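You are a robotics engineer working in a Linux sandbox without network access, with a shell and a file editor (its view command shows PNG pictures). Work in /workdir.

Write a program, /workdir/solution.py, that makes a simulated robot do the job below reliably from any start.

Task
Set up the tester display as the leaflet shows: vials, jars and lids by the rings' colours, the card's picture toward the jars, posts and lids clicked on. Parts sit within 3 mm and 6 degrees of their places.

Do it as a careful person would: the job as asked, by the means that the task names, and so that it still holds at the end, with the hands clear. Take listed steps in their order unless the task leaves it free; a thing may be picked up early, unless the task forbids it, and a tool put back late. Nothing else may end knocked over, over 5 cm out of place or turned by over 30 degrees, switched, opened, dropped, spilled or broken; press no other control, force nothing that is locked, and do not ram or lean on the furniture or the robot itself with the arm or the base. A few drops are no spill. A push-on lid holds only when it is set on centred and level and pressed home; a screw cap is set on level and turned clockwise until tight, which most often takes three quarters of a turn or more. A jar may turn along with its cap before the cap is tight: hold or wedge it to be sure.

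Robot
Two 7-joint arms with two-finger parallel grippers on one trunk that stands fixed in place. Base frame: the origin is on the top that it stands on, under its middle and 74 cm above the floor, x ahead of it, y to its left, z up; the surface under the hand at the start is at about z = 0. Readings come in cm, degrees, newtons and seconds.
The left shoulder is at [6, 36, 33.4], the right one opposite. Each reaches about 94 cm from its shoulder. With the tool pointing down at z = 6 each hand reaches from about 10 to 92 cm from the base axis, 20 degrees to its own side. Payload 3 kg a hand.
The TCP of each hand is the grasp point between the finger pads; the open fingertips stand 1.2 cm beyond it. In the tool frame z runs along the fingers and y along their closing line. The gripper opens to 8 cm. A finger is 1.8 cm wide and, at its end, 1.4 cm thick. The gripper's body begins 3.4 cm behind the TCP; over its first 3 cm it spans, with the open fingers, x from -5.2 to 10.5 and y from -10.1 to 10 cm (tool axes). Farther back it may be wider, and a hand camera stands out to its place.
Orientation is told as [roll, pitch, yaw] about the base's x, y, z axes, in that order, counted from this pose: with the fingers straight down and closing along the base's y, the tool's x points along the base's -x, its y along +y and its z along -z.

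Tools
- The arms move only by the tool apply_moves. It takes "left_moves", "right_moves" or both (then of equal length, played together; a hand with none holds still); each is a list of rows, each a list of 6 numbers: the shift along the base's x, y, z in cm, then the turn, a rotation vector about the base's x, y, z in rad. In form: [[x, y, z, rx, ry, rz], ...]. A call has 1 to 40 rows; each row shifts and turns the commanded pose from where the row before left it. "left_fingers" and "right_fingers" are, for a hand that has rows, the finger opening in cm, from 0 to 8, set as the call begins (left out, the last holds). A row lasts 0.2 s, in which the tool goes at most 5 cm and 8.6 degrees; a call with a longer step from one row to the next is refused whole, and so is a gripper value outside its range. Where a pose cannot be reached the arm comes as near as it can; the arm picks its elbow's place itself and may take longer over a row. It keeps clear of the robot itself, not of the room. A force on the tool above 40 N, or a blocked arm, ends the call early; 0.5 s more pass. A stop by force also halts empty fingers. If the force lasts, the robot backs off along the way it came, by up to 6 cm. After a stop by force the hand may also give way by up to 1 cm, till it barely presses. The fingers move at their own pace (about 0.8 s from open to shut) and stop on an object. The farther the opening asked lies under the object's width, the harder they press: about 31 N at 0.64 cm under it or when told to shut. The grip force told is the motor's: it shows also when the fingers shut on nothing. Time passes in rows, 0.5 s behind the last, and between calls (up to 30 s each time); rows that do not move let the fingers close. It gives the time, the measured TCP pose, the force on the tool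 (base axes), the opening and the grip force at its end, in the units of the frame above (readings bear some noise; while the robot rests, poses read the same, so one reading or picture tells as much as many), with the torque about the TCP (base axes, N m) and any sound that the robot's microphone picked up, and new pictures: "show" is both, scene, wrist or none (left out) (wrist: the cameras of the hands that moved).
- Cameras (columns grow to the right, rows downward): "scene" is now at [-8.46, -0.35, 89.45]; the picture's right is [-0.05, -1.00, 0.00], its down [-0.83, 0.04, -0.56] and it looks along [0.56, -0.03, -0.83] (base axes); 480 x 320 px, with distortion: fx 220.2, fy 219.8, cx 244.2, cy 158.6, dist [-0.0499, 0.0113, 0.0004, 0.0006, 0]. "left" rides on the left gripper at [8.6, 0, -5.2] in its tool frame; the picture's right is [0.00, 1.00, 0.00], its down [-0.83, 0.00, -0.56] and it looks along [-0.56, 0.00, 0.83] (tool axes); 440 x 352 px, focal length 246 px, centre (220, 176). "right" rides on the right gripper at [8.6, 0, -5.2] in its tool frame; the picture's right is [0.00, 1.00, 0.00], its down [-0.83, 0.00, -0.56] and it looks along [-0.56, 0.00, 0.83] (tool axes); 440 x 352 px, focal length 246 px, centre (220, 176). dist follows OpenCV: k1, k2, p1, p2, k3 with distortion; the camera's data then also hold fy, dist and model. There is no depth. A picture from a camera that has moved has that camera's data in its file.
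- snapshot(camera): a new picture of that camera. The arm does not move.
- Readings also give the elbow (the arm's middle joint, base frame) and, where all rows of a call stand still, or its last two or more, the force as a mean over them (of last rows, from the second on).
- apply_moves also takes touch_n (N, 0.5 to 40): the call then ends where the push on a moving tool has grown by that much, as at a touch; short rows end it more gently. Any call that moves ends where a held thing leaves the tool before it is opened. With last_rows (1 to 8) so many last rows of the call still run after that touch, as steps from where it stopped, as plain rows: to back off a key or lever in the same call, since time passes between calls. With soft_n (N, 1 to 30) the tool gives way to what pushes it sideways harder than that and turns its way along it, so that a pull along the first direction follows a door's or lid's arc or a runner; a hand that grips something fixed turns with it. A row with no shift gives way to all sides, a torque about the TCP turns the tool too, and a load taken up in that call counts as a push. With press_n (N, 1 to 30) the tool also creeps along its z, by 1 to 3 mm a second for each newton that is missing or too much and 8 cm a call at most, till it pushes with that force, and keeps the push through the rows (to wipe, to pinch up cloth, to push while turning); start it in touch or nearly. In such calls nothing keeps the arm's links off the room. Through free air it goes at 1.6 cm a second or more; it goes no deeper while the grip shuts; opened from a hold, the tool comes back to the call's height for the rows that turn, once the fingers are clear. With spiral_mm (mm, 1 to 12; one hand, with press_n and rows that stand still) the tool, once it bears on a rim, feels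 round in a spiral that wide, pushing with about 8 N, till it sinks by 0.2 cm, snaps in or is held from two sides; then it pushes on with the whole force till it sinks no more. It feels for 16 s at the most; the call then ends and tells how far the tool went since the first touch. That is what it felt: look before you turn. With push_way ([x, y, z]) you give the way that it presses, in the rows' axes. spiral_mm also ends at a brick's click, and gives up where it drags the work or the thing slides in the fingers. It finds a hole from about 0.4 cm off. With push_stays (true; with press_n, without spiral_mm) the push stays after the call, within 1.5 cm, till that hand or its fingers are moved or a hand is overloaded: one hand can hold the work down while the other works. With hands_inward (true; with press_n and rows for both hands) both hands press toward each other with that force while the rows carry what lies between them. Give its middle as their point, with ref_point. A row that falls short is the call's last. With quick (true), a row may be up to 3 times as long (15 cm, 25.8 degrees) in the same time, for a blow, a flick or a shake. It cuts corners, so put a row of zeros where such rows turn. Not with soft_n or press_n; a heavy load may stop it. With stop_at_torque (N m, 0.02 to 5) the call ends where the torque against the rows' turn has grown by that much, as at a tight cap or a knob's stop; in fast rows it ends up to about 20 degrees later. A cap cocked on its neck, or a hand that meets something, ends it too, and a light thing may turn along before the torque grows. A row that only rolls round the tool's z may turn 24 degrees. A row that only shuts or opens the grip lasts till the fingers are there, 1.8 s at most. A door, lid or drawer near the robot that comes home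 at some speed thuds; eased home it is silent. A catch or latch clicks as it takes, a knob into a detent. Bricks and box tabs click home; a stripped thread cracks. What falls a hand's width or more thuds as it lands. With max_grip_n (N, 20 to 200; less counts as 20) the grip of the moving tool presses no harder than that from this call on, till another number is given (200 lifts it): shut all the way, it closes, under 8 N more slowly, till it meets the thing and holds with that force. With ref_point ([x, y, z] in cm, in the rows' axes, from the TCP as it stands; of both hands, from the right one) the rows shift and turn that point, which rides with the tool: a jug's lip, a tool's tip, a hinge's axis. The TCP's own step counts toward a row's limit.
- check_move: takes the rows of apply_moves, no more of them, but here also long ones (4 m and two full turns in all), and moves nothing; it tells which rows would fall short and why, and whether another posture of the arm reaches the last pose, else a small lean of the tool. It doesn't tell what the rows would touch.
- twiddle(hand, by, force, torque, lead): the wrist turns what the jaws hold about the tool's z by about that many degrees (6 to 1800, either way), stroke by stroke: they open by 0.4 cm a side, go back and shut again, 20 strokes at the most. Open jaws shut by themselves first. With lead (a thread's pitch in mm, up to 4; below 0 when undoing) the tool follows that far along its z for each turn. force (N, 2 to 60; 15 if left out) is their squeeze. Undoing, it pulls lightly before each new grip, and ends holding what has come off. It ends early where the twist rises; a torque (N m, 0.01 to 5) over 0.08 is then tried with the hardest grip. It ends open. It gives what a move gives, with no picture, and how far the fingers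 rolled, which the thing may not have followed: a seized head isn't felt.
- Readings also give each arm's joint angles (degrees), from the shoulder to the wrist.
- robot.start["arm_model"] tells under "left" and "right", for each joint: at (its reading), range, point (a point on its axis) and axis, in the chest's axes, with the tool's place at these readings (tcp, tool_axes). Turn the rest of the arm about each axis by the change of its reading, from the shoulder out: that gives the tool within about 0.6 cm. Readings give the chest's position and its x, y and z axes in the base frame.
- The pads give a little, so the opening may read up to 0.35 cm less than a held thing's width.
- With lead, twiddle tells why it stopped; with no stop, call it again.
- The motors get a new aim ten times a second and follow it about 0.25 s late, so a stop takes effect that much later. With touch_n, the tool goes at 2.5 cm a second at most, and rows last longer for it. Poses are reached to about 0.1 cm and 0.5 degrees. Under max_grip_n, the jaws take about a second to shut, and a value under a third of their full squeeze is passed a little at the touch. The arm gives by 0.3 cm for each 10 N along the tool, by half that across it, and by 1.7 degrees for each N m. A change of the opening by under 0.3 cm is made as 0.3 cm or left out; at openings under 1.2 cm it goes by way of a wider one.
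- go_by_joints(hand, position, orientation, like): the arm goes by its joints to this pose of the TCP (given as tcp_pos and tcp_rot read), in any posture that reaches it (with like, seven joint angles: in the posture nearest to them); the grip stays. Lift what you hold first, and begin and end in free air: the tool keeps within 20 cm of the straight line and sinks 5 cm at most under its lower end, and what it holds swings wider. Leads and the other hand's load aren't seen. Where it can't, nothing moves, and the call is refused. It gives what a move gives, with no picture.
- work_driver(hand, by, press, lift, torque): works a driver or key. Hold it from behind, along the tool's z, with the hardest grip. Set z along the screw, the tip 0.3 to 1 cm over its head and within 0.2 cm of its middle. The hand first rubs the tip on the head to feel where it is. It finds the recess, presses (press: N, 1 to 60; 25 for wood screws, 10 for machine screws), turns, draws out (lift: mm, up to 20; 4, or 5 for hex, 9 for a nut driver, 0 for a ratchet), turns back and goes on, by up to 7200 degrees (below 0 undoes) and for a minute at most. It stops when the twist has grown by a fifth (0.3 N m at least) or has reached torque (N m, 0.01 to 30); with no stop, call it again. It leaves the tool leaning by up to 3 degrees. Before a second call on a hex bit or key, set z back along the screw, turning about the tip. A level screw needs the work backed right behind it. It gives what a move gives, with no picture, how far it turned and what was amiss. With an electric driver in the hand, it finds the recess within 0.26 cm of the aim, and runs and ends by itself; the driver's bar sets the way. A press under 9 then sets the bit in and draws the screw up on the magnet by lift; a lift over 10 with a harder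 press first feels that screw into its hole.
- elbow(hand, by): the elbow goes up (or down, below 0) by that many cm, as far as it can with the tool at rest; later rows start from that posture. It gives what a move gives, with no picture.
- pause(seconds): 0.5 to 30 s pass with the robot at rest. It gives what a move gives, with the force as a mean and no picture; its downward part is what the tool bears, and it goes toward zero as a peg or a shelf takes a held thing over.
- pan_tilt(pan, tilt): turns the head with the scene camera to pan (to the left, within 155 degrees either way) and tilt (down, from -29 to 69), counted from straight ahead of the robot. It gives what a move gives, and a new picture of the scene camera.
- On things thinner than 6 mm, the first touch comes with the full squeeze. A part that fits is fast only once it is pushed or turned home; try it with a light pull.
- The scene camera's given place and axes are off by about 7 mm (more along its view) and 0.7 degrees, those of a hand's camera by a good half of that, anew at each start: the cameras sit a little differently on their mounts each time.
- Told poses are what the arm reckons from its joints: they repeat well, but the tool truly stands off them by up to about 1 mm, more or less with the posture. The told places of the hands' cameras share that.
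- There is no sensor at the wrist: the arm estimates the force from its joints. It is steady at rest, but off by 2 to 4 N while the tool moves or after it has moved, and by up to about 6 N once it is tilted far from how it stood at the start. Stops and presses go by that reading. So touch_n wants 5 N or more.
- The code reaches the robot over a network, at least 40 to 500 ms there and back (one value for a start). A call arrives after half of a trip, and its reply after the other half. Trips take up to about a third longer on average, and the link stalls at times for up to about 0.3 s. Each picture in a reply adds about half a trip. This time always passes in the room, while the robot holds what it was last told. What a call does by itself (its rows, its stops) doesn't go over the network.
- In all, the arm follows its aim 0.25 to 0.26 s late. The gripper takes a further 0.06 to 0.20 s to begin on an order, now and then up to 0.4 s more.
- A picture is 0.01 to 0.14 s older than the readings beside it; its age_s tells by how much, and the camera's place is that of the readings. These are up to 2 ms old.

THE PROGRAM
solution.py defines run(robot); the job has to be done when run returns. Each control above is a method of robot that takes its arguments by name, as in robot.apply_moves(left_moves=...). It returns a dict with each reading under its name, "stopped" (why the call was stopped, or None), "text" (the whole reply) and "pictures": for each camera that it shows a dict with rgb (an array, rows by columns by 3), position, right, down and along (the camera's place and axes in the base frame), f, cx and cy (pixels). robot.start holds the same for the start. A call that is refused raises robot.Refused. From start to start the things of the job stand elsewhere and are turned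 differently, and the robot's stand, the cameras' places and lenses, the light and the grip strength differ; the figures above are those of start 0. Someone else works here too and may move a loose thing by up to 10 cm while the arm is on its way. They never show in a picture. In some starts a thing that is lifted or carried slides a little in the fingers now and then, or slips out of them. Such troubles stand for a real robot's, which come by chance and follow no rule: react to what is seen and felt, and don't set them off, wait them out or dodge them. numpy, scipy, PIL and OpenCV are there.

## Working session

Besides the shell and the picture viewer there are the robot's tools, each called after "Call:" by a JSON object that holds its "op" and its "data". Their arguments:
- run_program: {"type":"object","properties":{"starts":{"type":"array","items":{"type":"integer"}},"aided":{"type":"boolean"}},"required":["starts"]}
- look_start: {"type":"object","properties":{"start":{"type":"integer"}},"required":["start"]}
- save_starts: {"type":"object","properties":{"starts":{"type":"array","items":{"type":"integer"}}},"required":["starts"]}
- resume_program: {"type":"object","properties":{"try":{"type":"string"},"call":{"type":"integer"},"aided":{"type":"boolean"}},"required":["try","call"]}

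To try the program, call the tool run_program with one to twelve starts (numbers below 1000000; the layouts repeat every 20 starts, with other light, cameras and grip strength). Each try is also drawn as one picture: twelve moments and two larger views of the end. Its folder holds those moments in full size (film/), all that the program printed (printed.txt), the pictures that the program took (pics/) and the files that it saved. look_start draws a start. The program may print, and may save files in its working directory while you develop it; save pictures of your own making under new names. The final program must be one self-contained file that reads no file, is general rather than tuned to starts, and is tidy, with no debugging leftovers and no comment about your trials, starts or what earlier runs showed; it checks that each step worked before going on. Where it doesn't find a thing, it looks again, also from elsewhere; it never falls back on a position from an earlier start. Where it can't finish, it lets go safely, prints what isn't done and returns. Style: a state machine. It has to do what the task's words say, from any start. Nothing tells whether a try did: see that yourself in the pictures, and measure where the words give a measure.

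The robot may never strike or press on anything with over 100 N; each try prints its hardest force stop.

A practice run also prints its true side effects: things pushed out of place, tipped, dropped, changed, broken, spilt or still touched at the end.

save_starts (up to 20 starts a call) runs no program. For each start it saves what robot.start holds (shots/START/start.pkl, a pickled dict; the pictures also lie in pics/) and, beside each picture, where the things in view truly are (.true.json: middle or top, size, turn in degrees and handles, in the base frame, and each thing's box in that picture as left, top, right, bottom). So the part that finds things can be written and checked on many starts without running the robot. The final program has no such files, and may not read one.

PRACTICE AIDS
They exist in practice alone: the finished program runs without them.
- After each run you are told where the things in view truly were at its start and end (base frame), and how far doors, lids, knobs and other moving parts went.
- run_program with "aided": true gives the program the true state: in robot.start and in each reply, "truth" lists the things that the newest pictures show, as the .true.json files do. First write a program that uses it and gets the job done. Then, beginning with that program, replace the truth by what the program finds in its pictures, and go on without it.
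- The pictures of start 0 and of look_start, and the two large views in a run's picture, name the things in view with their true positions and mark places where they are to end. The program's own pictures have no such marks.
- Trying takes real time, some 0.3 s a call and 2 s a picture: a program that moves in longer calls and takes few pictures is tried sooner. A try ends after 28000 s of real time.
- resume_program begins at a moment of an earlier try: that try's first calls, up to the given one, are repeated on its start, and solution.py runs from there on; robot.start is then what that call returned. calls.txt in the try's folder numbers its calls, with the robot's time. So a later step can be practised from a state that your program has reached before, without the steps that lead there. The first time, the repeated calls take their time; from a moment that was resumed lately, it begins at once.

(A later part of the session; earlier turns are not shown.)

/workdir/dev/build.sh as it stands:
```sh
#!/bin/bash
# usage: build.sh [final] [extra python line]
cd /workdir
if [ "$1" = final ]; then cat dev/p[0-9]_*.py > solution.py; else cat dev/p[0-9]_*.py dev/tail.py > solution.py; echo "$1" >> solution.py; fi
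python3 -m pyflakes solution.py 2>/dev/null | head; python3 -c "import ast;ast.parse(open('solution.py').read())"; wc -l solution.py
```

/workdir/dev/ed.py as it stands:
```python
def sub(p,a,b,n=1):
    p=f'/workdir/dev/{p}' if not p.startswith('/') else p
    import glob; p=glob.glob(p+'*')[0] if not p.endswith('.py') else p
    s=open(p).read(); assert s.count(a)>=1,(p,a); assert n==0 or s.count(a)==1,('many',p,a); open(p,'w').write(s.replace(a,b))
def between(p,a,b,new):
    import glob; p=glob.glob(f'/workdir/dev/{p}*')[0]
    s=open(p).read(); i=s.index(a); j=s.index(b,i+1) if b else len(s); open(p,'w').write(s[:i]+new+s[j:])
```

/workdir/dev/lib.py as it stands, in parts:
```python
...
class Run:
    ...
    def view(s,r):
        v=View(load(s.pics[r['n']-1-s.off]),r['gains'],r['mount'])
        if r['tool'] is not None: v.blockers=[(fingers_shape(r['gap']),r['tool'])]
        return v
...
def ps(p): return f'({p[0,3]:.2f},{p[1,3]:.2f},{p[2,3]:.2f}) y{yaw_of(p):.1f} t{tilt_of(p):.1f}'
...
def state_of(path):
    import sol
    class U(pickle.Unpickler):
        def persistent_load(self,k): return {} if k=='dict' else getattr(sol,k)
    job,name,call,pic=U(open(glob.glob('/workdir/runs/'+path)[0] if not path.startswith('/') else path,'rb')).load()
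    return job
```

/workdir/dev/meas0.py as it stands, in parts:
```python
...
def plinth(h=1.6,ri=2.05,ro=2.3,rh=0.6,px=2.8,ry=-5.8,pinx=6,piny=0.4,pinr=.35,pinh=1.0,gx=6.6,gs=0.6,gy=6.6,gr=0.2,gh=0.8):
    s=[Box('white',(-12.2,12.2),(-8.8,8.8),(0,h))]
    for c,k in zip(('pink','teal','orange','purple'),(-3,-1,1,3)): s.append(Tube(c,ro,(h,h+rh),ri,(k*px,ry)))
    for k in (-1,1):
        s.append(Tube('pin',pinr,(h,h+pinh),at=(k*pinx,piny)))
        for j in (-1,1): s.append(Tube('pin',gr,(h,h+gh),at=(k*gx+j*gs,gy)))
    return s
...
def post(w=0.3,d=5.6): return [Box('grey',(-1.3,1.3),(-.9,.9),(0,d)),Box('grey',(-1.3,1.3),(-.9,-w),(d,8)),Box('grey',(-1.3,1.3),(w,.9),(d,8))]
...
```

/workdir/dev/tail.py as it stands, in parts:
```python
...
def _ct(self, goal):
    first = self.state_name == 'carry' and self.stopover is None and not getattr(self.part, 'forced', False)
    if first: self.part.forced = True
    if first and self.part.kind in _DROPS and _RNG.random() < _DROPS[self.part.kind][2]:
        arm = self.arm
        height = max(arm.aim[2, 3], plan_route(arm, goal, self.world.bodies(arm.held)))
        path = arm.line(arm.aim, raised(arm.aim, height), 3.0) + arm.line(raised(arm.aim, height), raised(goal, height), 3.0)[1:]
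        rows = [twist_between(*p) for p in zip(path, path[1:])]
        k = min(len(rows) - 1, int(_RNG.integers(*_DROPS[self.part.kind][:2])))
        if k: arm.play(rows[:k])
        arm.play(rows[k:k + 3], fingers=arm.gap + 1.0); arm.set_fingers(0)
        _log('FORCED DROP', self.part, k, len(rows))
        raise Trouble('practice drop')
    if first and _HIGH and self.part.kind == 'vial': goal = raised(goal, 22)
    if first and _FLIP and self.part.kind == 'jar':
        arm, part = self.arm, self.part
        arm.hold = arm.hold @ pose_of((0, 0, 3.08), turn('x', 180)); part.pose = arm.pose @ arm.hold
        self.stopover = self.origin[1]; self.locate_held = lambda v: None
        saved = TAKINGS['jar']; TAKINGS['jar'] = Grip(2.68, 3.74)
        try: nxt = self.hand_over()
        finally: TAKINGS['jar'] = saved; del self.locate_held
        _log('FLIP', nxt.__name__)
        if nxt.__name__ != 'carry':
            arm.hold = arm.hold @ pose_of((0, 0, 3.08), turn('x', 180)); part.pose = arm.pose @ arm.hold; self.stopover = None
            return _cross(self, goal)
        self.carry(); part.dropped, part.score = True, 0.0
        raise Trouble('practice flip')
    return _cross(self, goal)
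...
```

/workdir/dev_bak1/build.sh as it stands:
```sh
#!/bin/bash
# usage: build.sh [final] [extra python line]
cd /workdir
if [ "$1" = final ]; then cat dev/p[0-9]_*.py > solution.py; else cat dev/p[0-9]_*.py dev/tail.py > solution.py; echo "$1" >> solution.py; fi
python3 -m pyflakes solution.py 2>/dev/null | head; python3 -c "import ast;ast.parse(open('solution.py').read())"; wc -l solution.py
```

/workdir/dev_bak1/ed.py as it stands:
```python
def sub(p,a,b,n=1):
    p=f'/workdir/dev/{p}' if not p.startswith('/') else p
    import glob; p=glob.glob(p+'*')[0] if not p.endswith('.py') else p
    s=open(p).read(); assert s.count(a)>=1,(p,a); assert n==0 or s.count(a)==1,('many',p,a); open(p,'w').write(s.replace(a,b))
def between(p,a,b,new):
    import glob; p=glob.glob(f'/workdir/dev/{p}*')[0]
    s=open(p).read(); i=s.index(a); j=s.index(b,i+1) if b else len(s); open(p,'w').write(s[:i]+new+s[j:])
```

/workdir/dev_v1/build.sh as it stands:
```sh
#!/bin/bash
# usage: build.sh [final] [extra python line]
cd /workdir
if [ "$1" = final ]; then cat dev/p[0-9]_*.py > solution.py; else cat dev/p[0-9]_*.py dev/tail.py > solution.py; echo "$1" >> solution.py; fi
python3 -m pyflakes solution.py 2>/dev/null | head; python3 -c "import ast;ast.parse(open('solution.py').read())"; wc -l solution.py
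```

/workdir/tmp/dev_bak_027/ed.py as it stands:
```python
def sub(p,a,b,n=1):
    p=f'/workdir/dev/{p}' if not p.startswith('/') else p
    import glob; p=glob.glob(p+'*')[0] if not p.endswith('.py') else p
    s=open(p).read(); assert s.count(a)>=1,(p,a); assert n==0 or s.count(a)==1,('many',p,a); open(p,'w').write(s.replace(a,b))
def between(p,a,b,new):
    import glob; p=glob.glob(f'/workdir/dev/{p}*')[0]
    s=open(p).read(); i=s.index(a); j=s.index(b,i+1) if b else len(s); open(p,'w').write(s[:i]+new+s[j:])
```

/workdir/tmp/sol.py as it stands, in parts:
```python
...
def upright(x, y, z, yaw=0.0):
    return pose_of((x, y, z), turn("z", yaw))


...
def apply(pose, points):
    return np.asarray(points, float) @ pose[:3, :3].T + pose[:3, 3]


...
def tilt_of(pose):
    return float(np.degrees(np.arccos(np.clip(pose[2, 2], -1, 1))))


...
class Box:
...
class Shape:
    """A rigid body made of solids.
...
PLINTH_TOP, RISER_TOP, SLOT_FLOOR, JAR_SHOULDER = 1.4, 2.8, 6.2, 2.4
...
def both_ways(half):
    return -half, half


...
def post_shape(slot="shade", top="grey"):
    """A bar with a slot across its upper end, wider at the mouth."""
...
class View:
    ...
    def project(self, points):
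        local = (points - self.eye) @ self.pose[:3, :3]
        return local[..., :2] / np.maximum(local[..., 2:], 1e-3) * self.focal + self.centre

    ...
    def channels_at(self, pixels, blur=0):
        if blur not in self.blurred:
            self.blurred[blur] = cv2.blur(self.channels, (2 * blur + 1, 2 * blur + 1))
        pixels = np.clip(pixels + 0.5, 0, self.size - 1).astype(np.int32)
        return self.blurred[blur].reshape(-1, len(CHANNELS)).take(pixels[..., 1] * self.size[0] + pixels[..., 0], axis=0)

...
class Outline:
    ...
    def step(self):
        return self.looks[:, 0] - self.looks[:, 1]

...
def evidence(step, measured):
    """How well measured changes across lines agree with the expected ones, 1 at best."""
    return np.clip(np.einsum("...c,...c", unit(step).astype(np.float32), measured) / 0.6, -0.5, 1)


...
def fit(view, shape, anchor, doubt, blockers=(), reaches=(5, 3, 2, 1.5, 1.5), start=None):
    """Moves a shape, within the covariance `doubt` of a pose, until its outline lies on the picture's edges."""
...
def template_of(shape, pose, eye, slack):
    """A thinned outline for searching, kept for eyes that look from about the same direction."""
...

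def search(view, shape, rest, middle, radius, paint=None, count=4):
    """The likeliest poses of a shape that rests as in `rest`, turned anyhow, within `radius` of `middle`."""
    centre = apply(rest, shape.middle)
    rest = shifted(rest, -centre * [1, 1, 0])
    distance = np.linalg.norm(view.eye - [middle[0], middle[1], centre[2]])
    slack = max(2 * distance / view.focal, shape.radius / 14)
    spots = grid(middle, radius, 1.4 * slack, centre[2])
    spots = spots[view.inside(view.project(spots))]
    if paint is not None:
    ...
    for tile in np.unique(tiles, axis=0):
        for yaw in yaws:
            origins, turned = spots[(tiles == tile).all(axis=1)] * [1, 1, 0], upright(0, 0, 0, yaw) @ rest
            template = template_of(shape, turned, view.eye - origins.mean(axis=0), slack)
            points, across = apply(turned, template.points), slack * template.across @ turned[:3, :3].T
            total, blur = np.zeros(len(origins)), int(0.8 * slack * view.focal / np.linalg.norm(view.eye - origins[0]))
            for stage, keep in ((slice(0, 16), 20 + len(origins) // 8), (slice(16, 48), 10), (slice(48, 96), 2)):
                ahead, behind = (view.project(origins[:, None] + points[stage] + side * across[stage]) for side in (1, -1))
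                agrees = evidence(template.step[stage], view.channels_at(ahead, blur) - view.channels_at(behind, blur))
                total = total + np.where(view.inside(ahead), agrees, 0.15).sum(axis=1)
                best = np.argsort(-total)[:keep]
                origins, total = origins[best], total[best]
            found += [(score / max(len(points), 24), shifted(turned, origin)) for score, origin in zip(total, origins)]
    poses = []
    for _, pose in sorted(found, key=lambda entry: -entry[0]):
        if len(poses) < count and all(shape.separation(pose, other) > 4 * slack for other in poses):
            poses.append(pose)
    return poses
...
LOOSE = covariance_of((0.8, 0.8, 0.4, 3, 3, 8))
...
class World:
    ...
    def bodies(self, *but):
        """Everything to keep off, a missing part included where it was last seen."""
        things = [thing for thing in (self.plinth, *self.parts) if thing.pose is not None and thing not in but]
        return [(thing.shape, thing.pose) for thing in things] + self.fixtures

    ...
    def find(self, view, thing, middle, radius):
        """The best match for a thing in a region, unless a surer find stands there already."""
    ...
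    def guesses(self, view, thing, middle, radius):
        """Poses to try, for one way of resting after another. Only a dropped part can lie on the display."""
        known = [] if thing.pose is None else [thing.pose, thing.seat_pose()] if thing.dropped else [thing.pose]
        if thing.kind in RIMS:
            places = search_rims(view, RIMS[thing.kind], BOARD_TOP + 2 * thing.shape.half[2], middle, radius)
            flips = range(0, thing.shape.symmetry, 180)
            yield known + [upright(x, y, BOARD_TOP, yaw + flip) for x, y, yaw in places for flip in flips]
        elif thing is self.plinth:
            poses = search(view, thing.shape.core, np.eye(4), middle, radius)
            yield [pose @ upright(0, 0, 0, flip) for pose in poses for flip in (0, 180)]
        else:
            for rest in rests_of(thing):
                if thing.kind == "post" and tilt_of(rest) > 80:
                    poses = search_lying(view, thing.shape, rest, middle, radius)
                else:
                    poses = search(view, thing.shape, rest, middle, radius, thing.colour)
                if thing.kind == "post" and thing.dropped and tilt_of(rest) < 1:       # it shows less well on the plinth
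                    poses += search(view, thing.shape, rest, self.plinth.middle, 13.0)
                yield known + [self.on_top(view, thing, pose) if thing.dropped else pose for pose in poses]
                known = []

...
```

```bash
cd /workdir/dev && cat p3_vision.py | sed -n 1,325p
```

```text
# ----------------------------------------------------------------------------------- vision

CHANNELS = (*COLOURS, "coloured", "wood", "neutral", "light")


@cache
def look_of(paint):
    """What a paint is expected to show in a view's channels: on a side, and on a face that looks up."""
    if paint and paint.startswith("dark"):
        return [look[:-1] + [-0.6] for look in look_of(paint.split()[1])]
    lights = {"white": (0.3, 1.0), "grey": (-0.5, 0.3), "shade": (-0.6, -0.6), "black": (-1.3, -1.3), "steel": (0.2, 0.2),
              "wood": (-0.5, 0.3)}.get(paint, (0.0, 0.0))
    blends = {None: {"wood": 0.4, "neutral": 0.6}, "print": {"teal": 0.45, "neutral": 0.55},
              "pale": {"teal": 0.22, "wood": 0.2, "neutral": 0.58}}
    shares = blends.get(paint, {paint if paint in CHANNELS else "neutral": 1.0})
    return [[shares.get(channel, 0.0) for channel in CHANNELS[:-1]] + [light] for light in lights]


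def looks_along(shape, pose, eye, rays):
    """How far off a posed shape is along each ray (inf beside it), and what the channels should show there."""
    reach, index, face = shape.cast(apply(inverse(pose), eye), rays @ pose[:3, :3])
    upward = np.abs(pose[2, :3]).argmax()
    lit = face == (upward if shape.symmetry or upward == 2 else 0)
    looks = np.array([look_of(solid.paint) for solid in shape.solids] + [look_of(None)])
    return reach, looks[index, lit.astype(int)]


def ramp(value, start, end):
    return np.clip((value - start) / (end - start), 0, 1)


def white_balance(rgb):
    """Channel gains that turn the prevailing colour of a picture, that of the table, into grey."""
    pixels = rgb[rgb.shape[0] // 12:rgb.shape[0] * 2 // 3].reshape(-1, 3).astype(float)
    pixels = pixels[(pixels.max(axis=1) < 235) & (pixels.min(axis=1) > 25)]
    tints = np.log(pixels) - np.log(pixels).mean(axis=1, keepdims=True)
    tint = np.median(tints, axis=0)
    for reach in (0.2, 0.12, 0.08):
        off = np.linalg.norm(tints - tint, axis=1)
        tint = np.median(tints[off <= max(reach, np.percentile(off, 10))], axis=0)
    return np.exp(tint.max() - tint)


class View:
    """A picture, the camera's pose, and for each pixel how much it looks like each paint."""

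    def __init__(self, picture, gains, mount=None):
        rgb, self.focal = np.asarray(picture["rgb"], np.uint8), picture["f"]
        self.centre = np.array([picture["cx"], picture["cy"]]) - 0.5
        if picture.get("dist") is not None:
            ideal = np.array([[self.focal, 0, self.centre[0]], [0, self.focal, self.centre[1]], [0, 0, 1]])
            lens = ideal.copy()
            lens[1, 1] = picture.get("fy", self.focal)
            rgb = cv2.undistort(rgb, lens, np.asarray(picture["dist"], float), None, ideal)
        axes = Rotation.from_matrix(np.array([picture[key] for key in ("right", "down", "along")]).T)
        self.told = pose_of(picture["position"], axes.as_matrix())
        self.pose = self.told if mount is None else self.told @ mount
        self.size = np.array(rgb.shape[1::-1])
        self.linear = (rgb.astype(np.float32) / 255) ** 2
        self.channels, self.yellow = self.classify(cv2.GaussianBlur(rgb.astype(np.float32) / 255, (0, 0), 0.6), gains)
        self.blurred, self.blockers = {}, []

    @staticmethod
    def classify(rgb, gains):
        burnt, rgb = ramp(rgb, 0.92, 0.98), rgb * gains.astype(np.float32)
        likely = rgb.max(axis=2, keepdims=True).repeat(3, axis=2)       # what an over-exposed channel would show
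        likely[..., 0] = np.maximum(likely[..., 0], 1.7 * rgb[..., 1] - 0.7 * rgb[..., 2])
        rgb = rgb + burnt * (likely - rgb)
        hue = cv2.cvtColor(rgb, cv2.COLOR_RGB2HSV)[..., 0]
        strength = np.ptp(rgb, axis=2) / (rgb.max(axis=2) + 0.04)

        def tint(middle, width, faint):
            return ramp(np.abs(wrap(hue - middle)), 1.7 * width, width) * ramp(strength, faint, faint + 0.2)

        warm = tint(28, 13, 0.2)
        deep = ramp((rgb[..., 0] - rgb[..., 1]) / (rgb[..., 0] + 0.04), 0.31, 0.42)
        colours = [tint(338, 16, 0.12), tint(168, 25, 0.12), warm * deep, tint(272, 22, 0.1)]
        light = np.log(rgb.mean(axis=2) + 0.05)
        channels = [*colours, np.max(colours, axis=0), warm * (1 - deep), ramp(strength, 0.42, 0.17), light]
        return np.stack(channels, axis=-1).astype(np.float32), tint(50, 5, 0.55)

    @property
    def eye(self):
        return self.pose[:3, 3]

    def project(self, points):
        local = (points - self.eye) @ self.pose[:3, :3]
        return local[..., :2] / np.maximum(local[..., 2:], 1e-3) * self.focal + self.centre

    def on_level(self, pixels, z):
        """Where the rays through these pixels meet the height z."""
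        rays = np.column_stack([(pixels - self.centre) / self.focal, np.ones(len(pixels))]) @ self.pose[:3, :3].T
        return self.eye + rays * ((z - self.eye[2]) / np.minimum(rays[:, 2], -1e-3))[:, None]

    def inside(self, pixels, margin=3):
        return np.all((pixels > margin) & (pixels < self.size - 1 - margin), axis=-1)

    def channels_at(self, pixels, blur=0):
        if blur not in self.blurred:
            self.blurred[blur] = cv2.blur(self.channels, (2 * blur + 1, 2 * blur + 1))
        pixels = np.clip(pixels + 0.5, 0, self.size - 1).astype(np.int32)
        return self.blurred[blur].reshape(-1, len(CHANNELS)).take(pixels[..., 1] * self.size[0] + pixels[..., 0], axis=0)

    def near_paint(self, points, paint, pixels):
        size = 2 * int(pixels) + 1
        mask = cv2.dilate((self.channels[..., CHANNELS.index(paint)] > 0.5).astype(np.uint8), np.ones((size, size)))
        column, row = np.rint(self.project(points)).astype(int).T
        return mask[row, column] > 0

    def may_hide(self, shape, pose, bodies):
        """Those of the bodies, and of the view's own blockers, that are in line with a shape."""
        def cone(shape, pose):
            toward = apply(pose, shape.middle) - self.eye
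            return unit(toward), np.arcsin(min(1.0, (shape.radius + 1) / np.linalg.norm(toward)))

        axis, width = cone(shape, pose)
        bodies = [(body, *cone(*body)) for body in [*self.blockers, *bodies]]
        return [body for body, toward, wide in bodies if toward @ axis > np.cos(min(np.pi, width + wide))]

    def meets(self, points, bodies):
        """On the rays through these points: how far behind each the nearest body is, and its look."""
        rays, reach = unit(points - self.eye), np.linalg.norm(points - self.eye, axis=1)
        nearest, looks = np.full(len(points), np.inf), np.zeros((len(points), len(CHANNELS)))
        for shape, pose in bodies:
            toward = apply(pose, shape.middle) - self.eye
            near = np.flatnonzero(toward @ toward - (rays @ toward) ** 2 < shape.radius ** 2)
            if len(near):
                met, look = looks_along(shape, pose, self.eye, rays[near])
                nearer = met < nearest[near]
                nearest[near[nearer]], looks[near[nearer]] = met[nearer], look[nearer]
        return nearest - reach, looks


@dataclass
class Outline:
    """Points on the lines that a shape shows to an eye, in the shape's frame."""
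    points: np.ndarray
    across: np.ndarray      # unit vectors across the lines, square to the line of sight
    length: np.ndarray      # less than 1 for foreshortened lines
    looks: np.ndarray       # what the channels should show on either side
    depth: np.ndarray       # how far behind the line the shape is on that side (inf beside it)

    @property
    def step(self):
        return self.looks[:, 0] - self.looks[:, 1]

    @property
    def matters(self):
        return np.minimum((self.step ** 2).sum(axis=1), 1) * self.length

    def only(self, keep):
        return Outline(*(values[keep] for values in vars(self).values()))

    def distinct(self):
        return self.only(((self.step ** 2).sum(axis=1) > 0.12) & (self.matters > 0.03))


def outline_of(shape, pose, eye, spacing, blur):
    points, tangents = shape.edges(apply(inverse(pose), eye), spacing)
    sights = points - apply(inverse(pose), eye)
    across = np.cross(unit(sights), tangents)
    across, length = unit(across), np.linalg.norm(across, axis=1)

    def either_side(offset):
        rays = unit(sights[:, None] + across[:, None] * [[offset], [-offset]]).reshape(-1, 3)
        met, looks = looks_along(shape, pose, eye, rays @ pose[:3, :3].T)
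        return met.reshape(-1, 2) - np.linalg.norm(sights, axis=1)[:, None], looks.reshape(-1, 2, len(CHANNELS))

    behind, sharp = either_side(0.015)
    shows = (np.abs(behind).min(axis=1) < 0.3) & (behind.max(axis=1) > -0.1)
    points, sights, across, length, sharp = (values[shows] for values in (points, sights, across, length, sharp))
    behind, looks = either_side(blur)
    outline = Outline(points, across, length, looks, behind)
    return outline.only(((sharp[:, 0] - sharp[:, 1] - 0.5 * outline.step) * outline.step).sum(axis=1) > 0).distinct()


def evidence(step, measured):
    """How well measured changes across lines agree with the expected ones, 1 at best."""
    return np.clip(np.einsum("...c,...c", unit(step).astype(np.float32), measured) / 0.6, -0.5, 1)


@dataclass
class Match:
    pose: np.ndarray
    quality: float = 0.0        # the share of the outline in view that the picture bears out
    in_view: float = 0.0        # the share of the outline that is in the picture and not hidden
    painted: float = 0.0        # how well the shape's own paints show within it
    covariance: np.ndarray = None

    @property
    def score(self):
        """How sure it is that this is the thing, when nothing says that it should be here."""
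        return self.quality * self.painted * min(1.0, 0.25 + self.in_view / 1.2)


def find_edges(view, outline, pose, reach):
    """Looks across the outline for edges: their offsets in pixels, their weights, the normals."""
    points = apply(pose, outline.points)
    pixels = view.project(points)
    normals = unit(view.project(points + 0.01 * outline.across @ pose[:3, :3].T) - pixels)
    offsets = np.arange(-reach - 1.5, reach + 1.6, 0.5)
    line = pixels[:, None] + normals[:, None] * offsets[:, None]
    along = normals[:, None, ::-1] * [0.8, -0.8]
    profile = sum(cv2.remap(view.linear, (line + k * along).astype(np.float32), None, cv2.INTER_CUBIC,
                            borderMode=cv2.BORDER_REPLICATE) for k in (-1, 0, 1)) / 3
    slope = np.linalg.norm(profile[:, 2:] - profile[:, :-2], axis=2)
    before, middle, after = slope[:, 1:-3], slope[:, 2:-2], slope[:, 3:-1]
    level = np.linalg.norm(profile[:, 6:] + profile[:, :-6], axis=2) / 2 + 0.02
    channels = view.channels_at(line)
    agrees = evidence(outline.step[:, None], channels[:, 6:] - channels[:, :-6])
    weight = (middle >= before) & (middle > after)
    weight = weight * ramp(middle / level, 0.03, 0.2) * ramp(agrees, 0.0, 0.4)
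    best = (weight * np.exp(-(offsets[3:-3] / (reach + 0.5)) ** 2)).argmax(axis=1)
    at = np.arange(len(best)), best
    bend = np.minimum(before[at] - 2 * middle[at] + after[at], -1e-9)
    return offsets[3:-3][best] + np.clip(0.25 * (before[at] - after[at]) / bend, -0.3, 0.3), weight[at], normals


def visible_outline(view, shape, pose, bodies):
    """The part of a shape's outline that the view should show among the bodies, and its share of the whole."""
    pixel = max(np.linalg.norm(apply(pose, shape.middle) - view.eye), 8.0) / view.focal
    whole = outline_of(shape, pose, view.eye, 3 * pixel, 1.3 * pixel)
    sides = whole.points[:, None] + whole.across[:, None] * [[2.5 * pixel], [-2.5 * pixel]]
    behind, backdrop = view.meets(apply(pose, sides).reshape(-1, 3), bodies)
    behind, backdrop = behind.reshape(-1, 2), backdrop.reshape(whole.looks.shape)
    covered = behind < whole.depth - 2 * pixel
    whole.looks, whole.depth = np.where(covered[..., None], backdrop, whole.looks), np.where(covered, np.inf, whole.depth)
    shows = view.inside(view.project(apply(pose, whole.points))) & (behind.min(axis=1) > -0.25 - 5 * pixel)
    wood = CHANNELS.index("wood")
    on_board = np.isinf(whole.depth) & (view.channels_at(view.project(apply(pose, sides)))[..., wood] > 0.5)
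    blends_in = (on_board & (whole.looks[:, ::-1, wood] == 1)).any(axis=1)
    return whole.only(shows & ~blends_in).distinct(), shows.mean() if len(shows) else 0.0


def bias_of(view, shape, pose):
    """The covariance of what no number of edge points averages out: blur, shading and the camera's own error."""
    sight = apply(pose, shape.middle) - view.eye
    distance, size = np.linalg.norm(sight), np.sort(shape.half)[1:].mean()
    edge = 0.01 + 0.25 * distance / view.focal
    about_middle = covariance_of([0.03 + 0.003 * distance] * 3 + [0.1 + np.degrees(edge / size)] * 3)
    about_middle[:3, :3] += np.outer(sight, sight) * (edge / size) ** 2
    to_origin = np.eye(6)
    to_origin[:3, 3:] = np.cross(np.eye(3), pose[:3, :3] @ shape.middle)
    return to_origin @ about_middle @ to_origin.T


def fit(view, shape, anchor, doubt, blockers=(), reaches=(5, 3, 2, 1.5, 1.5), start=None):
    """Moves a shape, within the covariance `doubt` of a pose, until its outline lies on the picture's edges."""
    pose, stiffness = anchor if start is None else start, np.linalg.inv(doubt)
    blockers = view.may_hide(shape, pose, blockers)
    for reach in reaches:
        outline, in_view = visible_outline(view, shape, pose, blockers)
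        if len(outline.points) < 12:
            return Match(pose)
        offsets, weights, normals = find_edges(view, outline, pose, reach)
        points = apply(pose, outline.points)
        pixels = view.project(points)
        shifts = np.column_stack([((view.project(points + 1e-4 * axis) - pixels) * normals).sum(axis=1) / 1e-4
                                  for axis in np.eye(3)])
        jacobian = np.hstack([shifts, np.cross(points - pose[:3, 3], shifts)])
        trust = weights * outline.matters
        trust = trust / 0.3 ** 2 / max(1.0, np.sqrt(trust.sum() / 10))
        twist, pull = np.zeros(6), stiffness @ twist_between(pose, anchor)
        for slack in np.geomspace(reach, max(0.5, reach / 4), 5):
            robust = trust / (1 + ((offsets - jacobian @ twist) / slack) ** 2) ** 2
            covariance = np.linalg.inv(jacobian.T @ (jacobian * robust[:, None]) + stiffness)
            twist = covariance @ (jacobian.T @ (robust * offsets) + pull)
        pose = nudged(pose, twist)
    on_edge = np.minimum(2 * weights, 1) * ramp(np.abs(offsets - jacobian @ twist), 1.3, 0.6)
    pinning = outline.matters[:, None] * outline.across ** 2
    pinned = ((on_edge @ pinning + 1) / (pinning.sum(axis=0) + 1))[shape.half.argmax()]
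    sides = view.channels_at(pixels[:, None] + normals[:, None] * np.array([1.5, -1.5])[:, None])
    own = np.isfinite(outline.depth)
    paints = outline.looks[own][:, :-1].argmax(axis=1)
    shown = sides[own][np.arange(len(paints)), paints]
    painted = min([1.0] + [np.mean(shown[paints == paint]) + 2.0 / np.sum(paints == paint) for paint in np.unique(paints)])
    quality = np.average(on_edge, weights=outline.matters) * ramp(pinned, -0.2, 0.5)
    return Match(pose, quality, in_view, ramp(painted, 0.0, 0.35), covariance + bias_of(view, shape, pose))


def best_fit(view, shape, pose, doubt, blockers=()):
    """As `fit`, but tried from all round the pose where the outline may have caught on a wrong edge."""
    best = fit(view, shape, pose, doubt, blockers)
    if best.quality < 0.93 and best.in_view > 0.1:
        step = 4 * np.linalg.norm(apply(pose, shape.skin) - view.eye, axis=1).min() / view.focal
        for shift in ((0, 0, 0), (1, 0, 0), (-1, 0, 0), (0, 1, 0), (0, -1, 0)):
            match = fit(view, shape, pose, doubt, blockers, (2.5, 2, 1.5, 1.5), shifted(pose, step * np.array(shift)))
            best = match if match.quality > best.quality + 0.02 else best
    return best


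def stands_out(view, shape, pose, bodies, paint):
    """False if other bodies of the same paint account for what is seen within a shape's outline as well as it does."""
    corners = view.project(apply(pose, shape.skin))
    pixels = np.stack(np.meshgrid(*np.linspace(corners.min(axis=0), corners.max(axis=0), 16).T), axis=-1).reshape(-1, 2)
    rays, channel = unit(view.on_level(pixels, 0.0) - view.eye), CHANNELS.index(paint)
    reach, looks = looks_along(shape, pose, view.eye, rays)
    met = np.isfinite(reach) & view.inside(pixels)
    behind, backdrop = view.meets(view.eye + rays[met] * reach[met, None], view.may_hide(shape, pose, bodies))
    seen = ramp(view.channels_at(pixels[met])[:, channel], 0.05, 0.5)
    gains = (np.abs(seen - backdrop[:, channel]) - np.abs(seen - looks[met, channel]))[behind > -0.3]
    return backdrop[behind > -0.3, channel].sum() < 0.25 * len(gains) or gains.sum() > 0.06 * len(gains)


def template_of(shape, pose, eye, slack):
    """A thinned outline for searching, kept for eyes that look from about the same direction."""
    toward = apply(inverse(pose), eye) - shape.middle
    key = (np.abs(pose[2, :3]).argmax(), round(np.degrees(np.arctan2(toward[1], toward[0])) / 15), round(np.log(slack) * 3),
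           round(np.degrees(np.arccos(unit(toward)[2])) / 8), round(np.log(np.linalg.norm(toward)) * 4))
    if key not in shape.templates:
        outline = outline_of(shape, pose, eye, slack, 0.7 * slack)
        draw = np.random.default_rng(0).random(len(outline.matters)) ** (1 / outline.matters)
        shape.templates[key] = outline.only(np.argsort(-draw)[:96])
    return shape.templates[key]


def grid(middle, radius, step, height):
    line = np.arange(-radius, radius + step / 2, step)
    x, y = np.meshgrid(line, line)
    return np.stack([x + middle[0], y + middle[1], 0 * x + height], axis=-1)[np.hypot(x, y) <= radius + step]


def best_places(found, count):
```

```bash
cd /workdir/dev && cat p2_parts.py
```

```text
# ------------------------------------------------------------------------ the kit and the hand

COLOURS = ("pink", "teal", "orange", "purple")
BOARD_TOP = 0.6                     # the parts stand on the table or on boards this thick
PLINTH_TOP, RISER_TOP, SLOT_FLOOR, JAR_SHOULDER = 1.4, 2.8, 6.2, 2.4
COLUMNS = (-8.7, -2.9, 2.9, 8.7)    # rings and collars, along the plinth
RING_ROW, RISER_ROW, POST_ROW, POST_SPAN = -5.5, 1.4, 7.1, 7.0


def both_ways(half):
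    return -half, half


def plinth_shape(ring_colours):
    solids = [Box("white", both_ways(12.2), both_ways(8.8), (0.4, PLINTH_TOP - 0.02))]
    for x, colour in zip(COLUMNS, ring_colours):
        solids += [Tube(colour, 2.25, z, bore, (x, RING_ROW)) for z, bore in (((PLINTH_TOP, 2.03), 1.99), ((2.03, 2.17), 2.16))]
    for side in (-1, 1):
        solids.append(Tube("steel", 0.37, (PLINTH_TOP, 2.55), at=(side * 5.8, RISER_ROW)))
        for offset in (-0.6, 0.6):
            solids.append(Tube("steel", 0.22, (PLINTH_TOP, 2.33), at=(side * POST_SPAN + offset, POST_ROW)))
    return Shape(solids)


def post_shape(slot="shade", top="grey"):
    """A bar with a slot across its upper end, wider at the mouth."""
    solids = [Box("grey", both_ways(1.3), both_ways(0.9), (0, SLOT_FLOOR - 0.01)),
              Box(slot, both_ways(1.295), both_ways(0.245), (SLOT_FLOOR - 0.02, SLOT_FLOOR))]
    for side in (-1, 1):
        for paint, half, inner, outer, z in (("grey", 1.3, 0.25, 0.9, (SLOT_FLOOR - 0.02, 7.74)),
                                             ("grey", 1.3, 0.41, 0.9, (7.73, 7.995)),
                                             (slot, 1.295, 0.245, 0.41, (SLOT_FLOOR, 7.75)),
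                                             (top, 1.295, 0.413, 0.897, (7.99, 8.0))):
            solids.append(Box(paint, both_ways(half), sorted((side * inner, side * outer)), z))
    return Shape(solids, 180)


SHADED_POST = post_shape("black", "black")      # as it looks under the hand that holds it


def riser_shape():
    collars = [Tube("white", 1.47, (RISER_TOP, 4.0), bore=1.24, at=(x, 0)) for x in COLUMNS]
    return Shape([Box("wood", both_ways(10.8), both_ways(2.2), (0, RISER_TOP)), *collars], 180)


def card_shape():
    """The picture is on the side of -y; the back is plain."""
    return Shape([Box("white", both_ways(10.0), (-0.19, 0.2), (0, 8.4)),
                  Box("print", both_ways(9.99), (-0.2, -0.18), (2.4, 8.39)),
                  Box("pale", both_ways(9.99), (-0.2, -0.18), (0.005, 2.4))])


RIMS = {    # thin white lines on top of a part, as (x, y, weight); a negative weight marks where a line must have ended
    "riser": np.array([(x + 1.35 * np.cos(angle), 1.35 * np.sin(angle), 1) for x in COLUMNS for angle in np.arange(0, 6.2, 0.2)]),
    "card": np.array([(x, 0, 1 if abs(x) < 10 else -1) for x in spread(13.0, 0.2)])}


def holder_shape():
    return Shape([Box("wood", both_ways(5.0), both_ways(1.0), (0, 1.0))])


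def vial_shape(colour):
    return Shape([Tube(colour, 1.1, (0, 1.7)), Tube("white", 1.12, (1.7, 3.58)), Tube(colour, 1.1, (3.58, 4.0)),
                  Tube(colour, 0.95, (4.0, 4.25)), Tube(colour, 0.75, (4.25, 6.28))], 0)


def jar_shape(colour):
    return Shape([Tube(colour, 1.9, (0, JAR_SHOULDER)), Tube(colour, 1.52, (JAR_SHOULDER, 3.08)),
                  Tube("white", 1.38, (3.08, 3.11))], 0)


def lid_shape(colour):
    return Shape([Tube(colour, 1.9, (0, 1.15), bore=1.6), Tube(colour, 1.83, (0.95, 1.29)), Tube("white", 0.91, (1.29, 1.31)),
                  Tube(f"dark {colour}", 1.61, (0.01, 0.95), bore=1.59)], 0)


def leaflet_shape():
    """The leaflet on its stand, facing -y."""
    sheet = Slanted(Box("white", both_ways(20.8), (0, 30.0), (-0.2, 0)), pose_of(axes=turn("x", 60)))
    return Shape([sheet, Box("white", both_ways(20.8), (0, 19.0), (0, 0.2))])


def fingers_shape(opening):
    solids = []
    for side in (-1, 1):
        for paint, half, inner, outer, z in (("black", 0.9, 0.0, 1.4, (-0.8, 1.2)), ("steel", 0.95, 0.3, 2.0, (-1.7, -0.8)),
                                             ("steel", 1.05, 0.9, 2.7, (-3.7, -1.7))):
            y = sorted((side * (opening / 2 + inner), side * (opening / 2 + outer)))
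            solids.append(Box(paint, both_ways(half), y, z))
    return Shape(solids)


HAND_BODY = Shape([
    Box("white", both_ways(2.1), both_ways(10.3), (-7.0, -3.6)),
    Box("white", both_ways(3.1), both_ways(10.3), (-10.5, -7.0)),
    Box("grey", (-5.25, -2.0), both_ways(1.7), (-8.0, -4.2)),
    Box("grey", (7.5, 11.2), both_ways(1.6), (-8.0, -4.2)),
    Box("grey", (2.0, 7.5), both_ways(0.7), (-10.0, -6.4)),
    Tube("white", 9.0, (-15.0, -10.5)),
    Tube("white", 5.5, (-30.0, -15.0))])
SHOULDER = Shape([Tube("white", 9.5, (0, 10.0)), Tube("white", 12.0, (10.0, 43.0))])      # with room to turn
NECK = Shape([Tube("black", 6.5, (0, 28.0)), Tube("black", 5.0, (28.0, 70.0), at=(-5.0, 0))])
CAMERA_IN_TOOL = pose_of((8.6, 0, -5.2), np.array([[0, 1, 0], [-0.828, 0, -0.5608], [-0.5608, 0, 0.828]]).T)
```

```bash
cd /workdir/dev && python3 - <<'E'
from ed import *
sub('p2','''SHADED_POST = post_shape("black", "black")      # as it looks under the hand that holds it
''','''SHADED_POST = post_shape("black", "black")      # as it looks under the hand that holds it
POST_ON_WHITE = Shape([Box("black", both_ways(1.3), both_ways(0.9), (0, 8.0))], 180)        # and against the plinth
''')
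sub('p5','''tilt_of(rest) < 1:       # it shows less well on the plinth
                    poses += search(view, thing.shape, rest, self.plinth.middle, 13.0)
''','''tilt_of(rest) < 1:
                    poses += search(view, POST_ON_WHITE, upright(0, 0, PLINTH_TOP), self.plinth.middle, 12.0, count=6)
''')
E
python3 - <<'E'
from lib import *
R=Run('046_start2'); r=R.rec[0]; v=R.view(r)
job=state_of('046_start2/state_0144.pkl'); w=job.world; post=[p for p in w.parts if p.kind=='post' and not p.placed][0]
t=time.time(); m=w.find(v,post,post.middle*[1,1,0],27.0); print(m.score,ps(m.pose),time.time()-t)
g=next(w.guesses(v,post,post.middle*[1,1,0],27.0))
for p in g:
    m=fit(v,post.shape,p,LOOSE,w.bodies(post),reaches=(7,4,3,2,1.5)); print(ps(p),'|',round(m.score,2),ps(m.pose))
E
```

```text
0.8615002725796211 (58.62,11.27,1.82) y-109.9 t85.9 3.1887638568878174
(56.07,-5.44,8.15) y-106.9 t0.1 | 0.24 (55.88,-4.95,8.03) y-114.8 t4.5
(56.09,-5.46,1.42) y-106.8 t0.0 | 0.06 (55.43,-4.77,1.51) y-99.9 t1.7
(36.38,-19.54,0.30) y83.1 t0.0 | 0.54 (35.90,-19.41,0.61) y89.1 t4.1
(36.38,-21.69,0.30) y83.1 t0.0 | 0.52 (35.58,-21.23,0.44) y87.1 t6.7
(38.96,-22.12,0.30) y83.1 t0.0 | 0.54 (39.66,-22.03,-0.02) y83.1 t7.2
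(47.13,-18.25,0.30) y110.8 t0.0 | 0.3 (47.17,-18.19,0.10) y117.4 t1.7
(59.53,-3.54,1.40) y55.4 t0.0 | 0.19 (59.37,-3.18,1.39) y72.3 t0.6
(60.39,-0.53,1.40) y55.4 t0.0 | 0.18 (60.23,-0.37,1.40) y72.9 t0.6
(60.82,-0.10,1.40) y152.3 t0.0 | 0.11 (60.58,-0.51,1.34) y163.2 t1.0
(59.10,-6.12,1.40) y152.3 t0.0 | 0.15 (58.95,-5.81,1.41) y163.4 t1.8
(60.39,0.33,1.40) y83.1 t0.0 | 0.21 (60.97,1.53,1.53) y73.5 t4.6
(61.68,4.20,1.40) y69.2 t0.0 | 0.18 (61.92,5.02,1.52) y73.5 t3.6
```

```bash
cd /workdir/dev && python3 - <<'E'
from lib import *
R=Run('046_start2'); r=R.rec[0]; v=R.view(r)
job=state_of('046_start2/state_0144.pkl'); w=job.world
for shape in (POST_ON_WHITE, post_shape()):
  for pose in (upright(54.9,-1.7,1.4,75),upright(54.8,-1.55,1.4,75),upright(59.53,-3.54,1.4,55.4)):
    distance=np.linalg.norm(v.eye-w.plinth.middle); slack=max(2*distance/v.focal,shape.radius/14)
    T=template_of(shape,pose,v.eye,slack)
    pts,ac=apply(pose,T.points),slack*T.across@pose[:3,:3].T
    blur=int(0.8*slack*v.focal/distance)
    a,b=(v.project(pts+s*ac) for s in (1,-1))
    e=evidence(T.step,v.channels_at(a,blur)-v.channels_at(b,blur))
    print(len(e),slack,blur,e.mean(),np.round(e[:30],1))
    print(np.round((v.channels_at(a,blur)-v.channels_at(b,blur))[:30,-1],2))
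E
```

```text
74 0.3288306853687518 1 0.48608273 [0.6 0.6 0.9 0.2 0.4 0.3 0.4 1.  0.5 0.3 0.7 0.4 0.3 0.7 0.5 0.4 0.5 0.3 0.1 0.4 0.9 0.2 0.7 0.7 0.7 0.3 0.3 0.6 0.6 0.3]
[-0.37 -0.39 -0.61  0.15  0.29 -0.21  0.23 -0.65  0.29  0.17 -0.48 -0.28  0.17 -0.48 -0.35 -0.28  0.35  0.2   0.08  0.29  0.59  0.16 -0.46 -0.46 -0.48  0.2   0.2  -0.42  0.38  0.2 ]
74 0.3288306853687518 1 0.4903531 [0.6 0.6 0.5 0.2 0.4 0.5 0.5 0.6 0.5 0.2 0.6 0.4 0.3 0.5 0.6 0.4 0.4 0.4 0.1 0.7 0.9 0.3 0.5 0.7 0.5 0.4 0.4 0.7 0.6 0.4]
[-0.42 -0.42 -0.35  0.15  0.27 -0.32  0.32 -0.37  0.35  0.16 -0.39 -0.29  0.2  -0.34 -0.37 -0.29  0.29  0.26  0.07  0.46  0.58  0.17 -0.36 -0.48 -0.32  0.25  0.25 -0.43  0.37  0.29]
74 0.3288306853687518 1 0.44352582 [ 1.   1.   1.   0.1  0.1  0.   0.1  0.9  0.1  0.1  1.   1.   0.  -0.   1.   1.   0.1  0.1  0.1  0.1  0.1  0.1  1.   0.1  1.   0.1  0.1  0.1  0.   0.1]
[-0.8  -0.77 -0.96  0.05  0.04 -0.01  0.07 -0.58  0.04  0.03 -0.95 -0.81  0.03  0.01 -0.75 -0.82  0.03  0.05  0.03  0.04  0.07  0.05 -0.79 -0.04 -0.8   0.05  0.05 -0.05  0.    0.07]
96 0.3288306853687518 1 0.21102817 [-0.5 -0.4  0.3  1.   1.   1.  -0.4  0.4 -0.1  1.   1.  -0.5  1.   1.   0.3 -0.3 -0.4  0.5  1.   0.6  1.   0.2 -0.2 -0.3 -0.2  1.   1.   0.5 -0.3  1. ]
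[ 0.28 -0.48 -0.28  0.75  0.88  0.78 -0.48  0.3  -0.07 -1.33  0.78  0.32  0.89  0.78 -0.26 -0.43 -0.48 -0.46  0.89  0.51 -1.11  0.15  0.3   0.34  0.3  -1.11  0.9   0.4  -0.43 -1.24]
96 0.3288306853687518 1 0.23278879 [-0.4 -0.2  0.3  1.   1.   0.2 -0.2  0.4 -0.1  1.   0.2 -0.5  1.   0.2  0.3 -0.3 -0.3  0.5  1.   0.5  1.   0.2 -0.3 -0.2 -0.3  1.   1.   1.  -0.3  1. ]
[ 0.24 -0.32 -0.29  1.19  1.25  0.13 -0.32  0.32 -0.19 -1.31  0.13  0.3   1.25  0.13 -0.28 -0.32 -0.34 -0.48  1.25  0.44 -1.23  0.15  0.34  0.31  0.34 -1.23  1.25  0.99 -0.32 -1.13]
96 0.3288306853687518 1 0.018067317 [-0.1 -0.5  0.9  0.1  0.2  0.1 -0.5  0.1  0.   0.1  0.1 -0.1  0.2  0.1  0.8  0.1  0.   0.   0.2  0.1 -0.2  0.1 -0.  -0.1 -0.  -0.2  0.1  0.   0.1  0. ]
[ 0.07 -0.8  -0.81  0.08  0.11  0.08 -0.8   0.04  0.04 -0.04  0.08  0.07  0.11  0.08 -0.76  0.08  0.01 -0.04  0.11  0.1   0.1   0.05  0.03  0.08  0.03  0.1   0.09  0.03  0.08 -0.02]
```

```bash
cd /workdir/dev && python3 - <<'E'
from ed import *
sub('p3','''def search(view, shape, rest, middle, radius, paint=None, count=4):''','''def search(view, shape, rest, middle, radius, paint=None, gain=1.0, count=4):''')
sub('p3','''                agrees = evidence(template.step[stage], view.channels_at(ahead, blur) - view.channels_at(behind, blur))
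''','''                agrees = evidence(template.step[stage], gain * (view.channels_at(ahead, blur) - view.channels_at(behind, blur)))
''')
sub('p5','''self.plinth.middle, 12.0, count=6)''','''self.plinth.middle, 12.0, gain=3.0)''')
E
grep -n "search(" p*.py | cut -c1-170
python3 - <<'E'
from lib import *
R=Run('046_start2'); r=R.rec[0]; v=R.view(r)
job=state_of('046_start2/state_0144.pkl'); w=job.world; post=[p for p in w.parts if p.kind=='post' and not p.placed][0]
t=time.time(); m=w.find(v,post,post.middle*[1,1,0],27.0); print(m.score,ps(m.pose),time.time()-t)
g=next(w.guesses(v,post,post.middle*[1,1,0],27.0))
for p in g:
    m=fit(v,post.shape,p,LOOSE,w.bodies(post),reaches=(7,4,3,2,1.5)); print(ps(p),'|',round(m.score,2),ps(m.pose))
E
```

```text
p3_vision.py:375:def search(view, shape, rest, middle, radius, paint=None, gain=1.0, count=4):
p5_world.py:188:            poses = search(view, thing.shape.core, np.eye(4), middle, radius)
p5_world.py:195:                    poses = search(view, thing.shape, rest, middle, radius, thing.colour)
p5_world.py:197:                    poses += search(view, POST_ON_WHITE, upright(0, 0, PLINTH_TOP), self.plinth.middle, 12.0, gain=3.0)
p5_world.py:274:    def places_to_search(self, scene):
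p5_world.py:315:               for pose in search(view, shape, np.eye(4), middle, radius)]
p7_job.py:222:            yield from world.places_to_search(self.scene_view())
0.8169582806356459 (54.79,-1.43,0.98) y75.1 t0.4 1.7927069664001465
(56.07,-5.44,8.15) y-106.9 t0.1 | 0.24 (55.88,-4.95,8.03) y-114.8 t4.5
(56.09,-5.46,1.42) y-106.8 t0.0 | 0.06 (55.43,-4.77,1.51) y-99.9 t1.7
(36.38,-19.54,0.30) y83.1 t0.0 | 0.54 (35.90,-19.41,0.61) y89.1 t4.1
(36.38,-21.69,0.30) y83.1 t0.0 | 0.52 (35.58,-21.23,0.44) y87.1 t6.7
(38.96,-22.12,0.30) y83.1 t0.0 | 0.54 (39.66,-22.03,-0.02) y83.1 t7.2
(47.13,-18.25,0.30) y110.8 t0.0 | 0.3 (47.17,-18.19,0.10) y117.4 t1.7
(54.80,-1.82,1.40) y83.1 t0.0 | 0.82 (54.79,-1.43,0.98) y75.1 t0.4
(54.80,-1.82,1.40) y13.8 t0.0 | 0.3 (54.63,-1.96,1.52) y-0.8 t3.6
(59.53,-3.11,1.40) y55.4 t0.0 | 0.23 (59.47,-3.07,1.32) y68.3 t0.2
(54.37,-1.39,1.40) y110.8 t0.0 | 0.51 (54.54,-1.59,1.24) y88.9 t1.8
```

```bash
cd /workdir/dev && sed -i 's/k = min(len(rows) - 1, int(_RNG/k = min(len(rows) - int(_RNG.integers(1, 3)), int(_RNG/' tail.py && ./build.sh "_DROPS={'post':(40,41,1.0)}; _STOP = lambda job, name: job.setbacks > 9 or (name == 'choose_part' and all(p.placed for p in job.world.parts if p.kind in ('post',)))"
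```

```text
2327 solution.py
```

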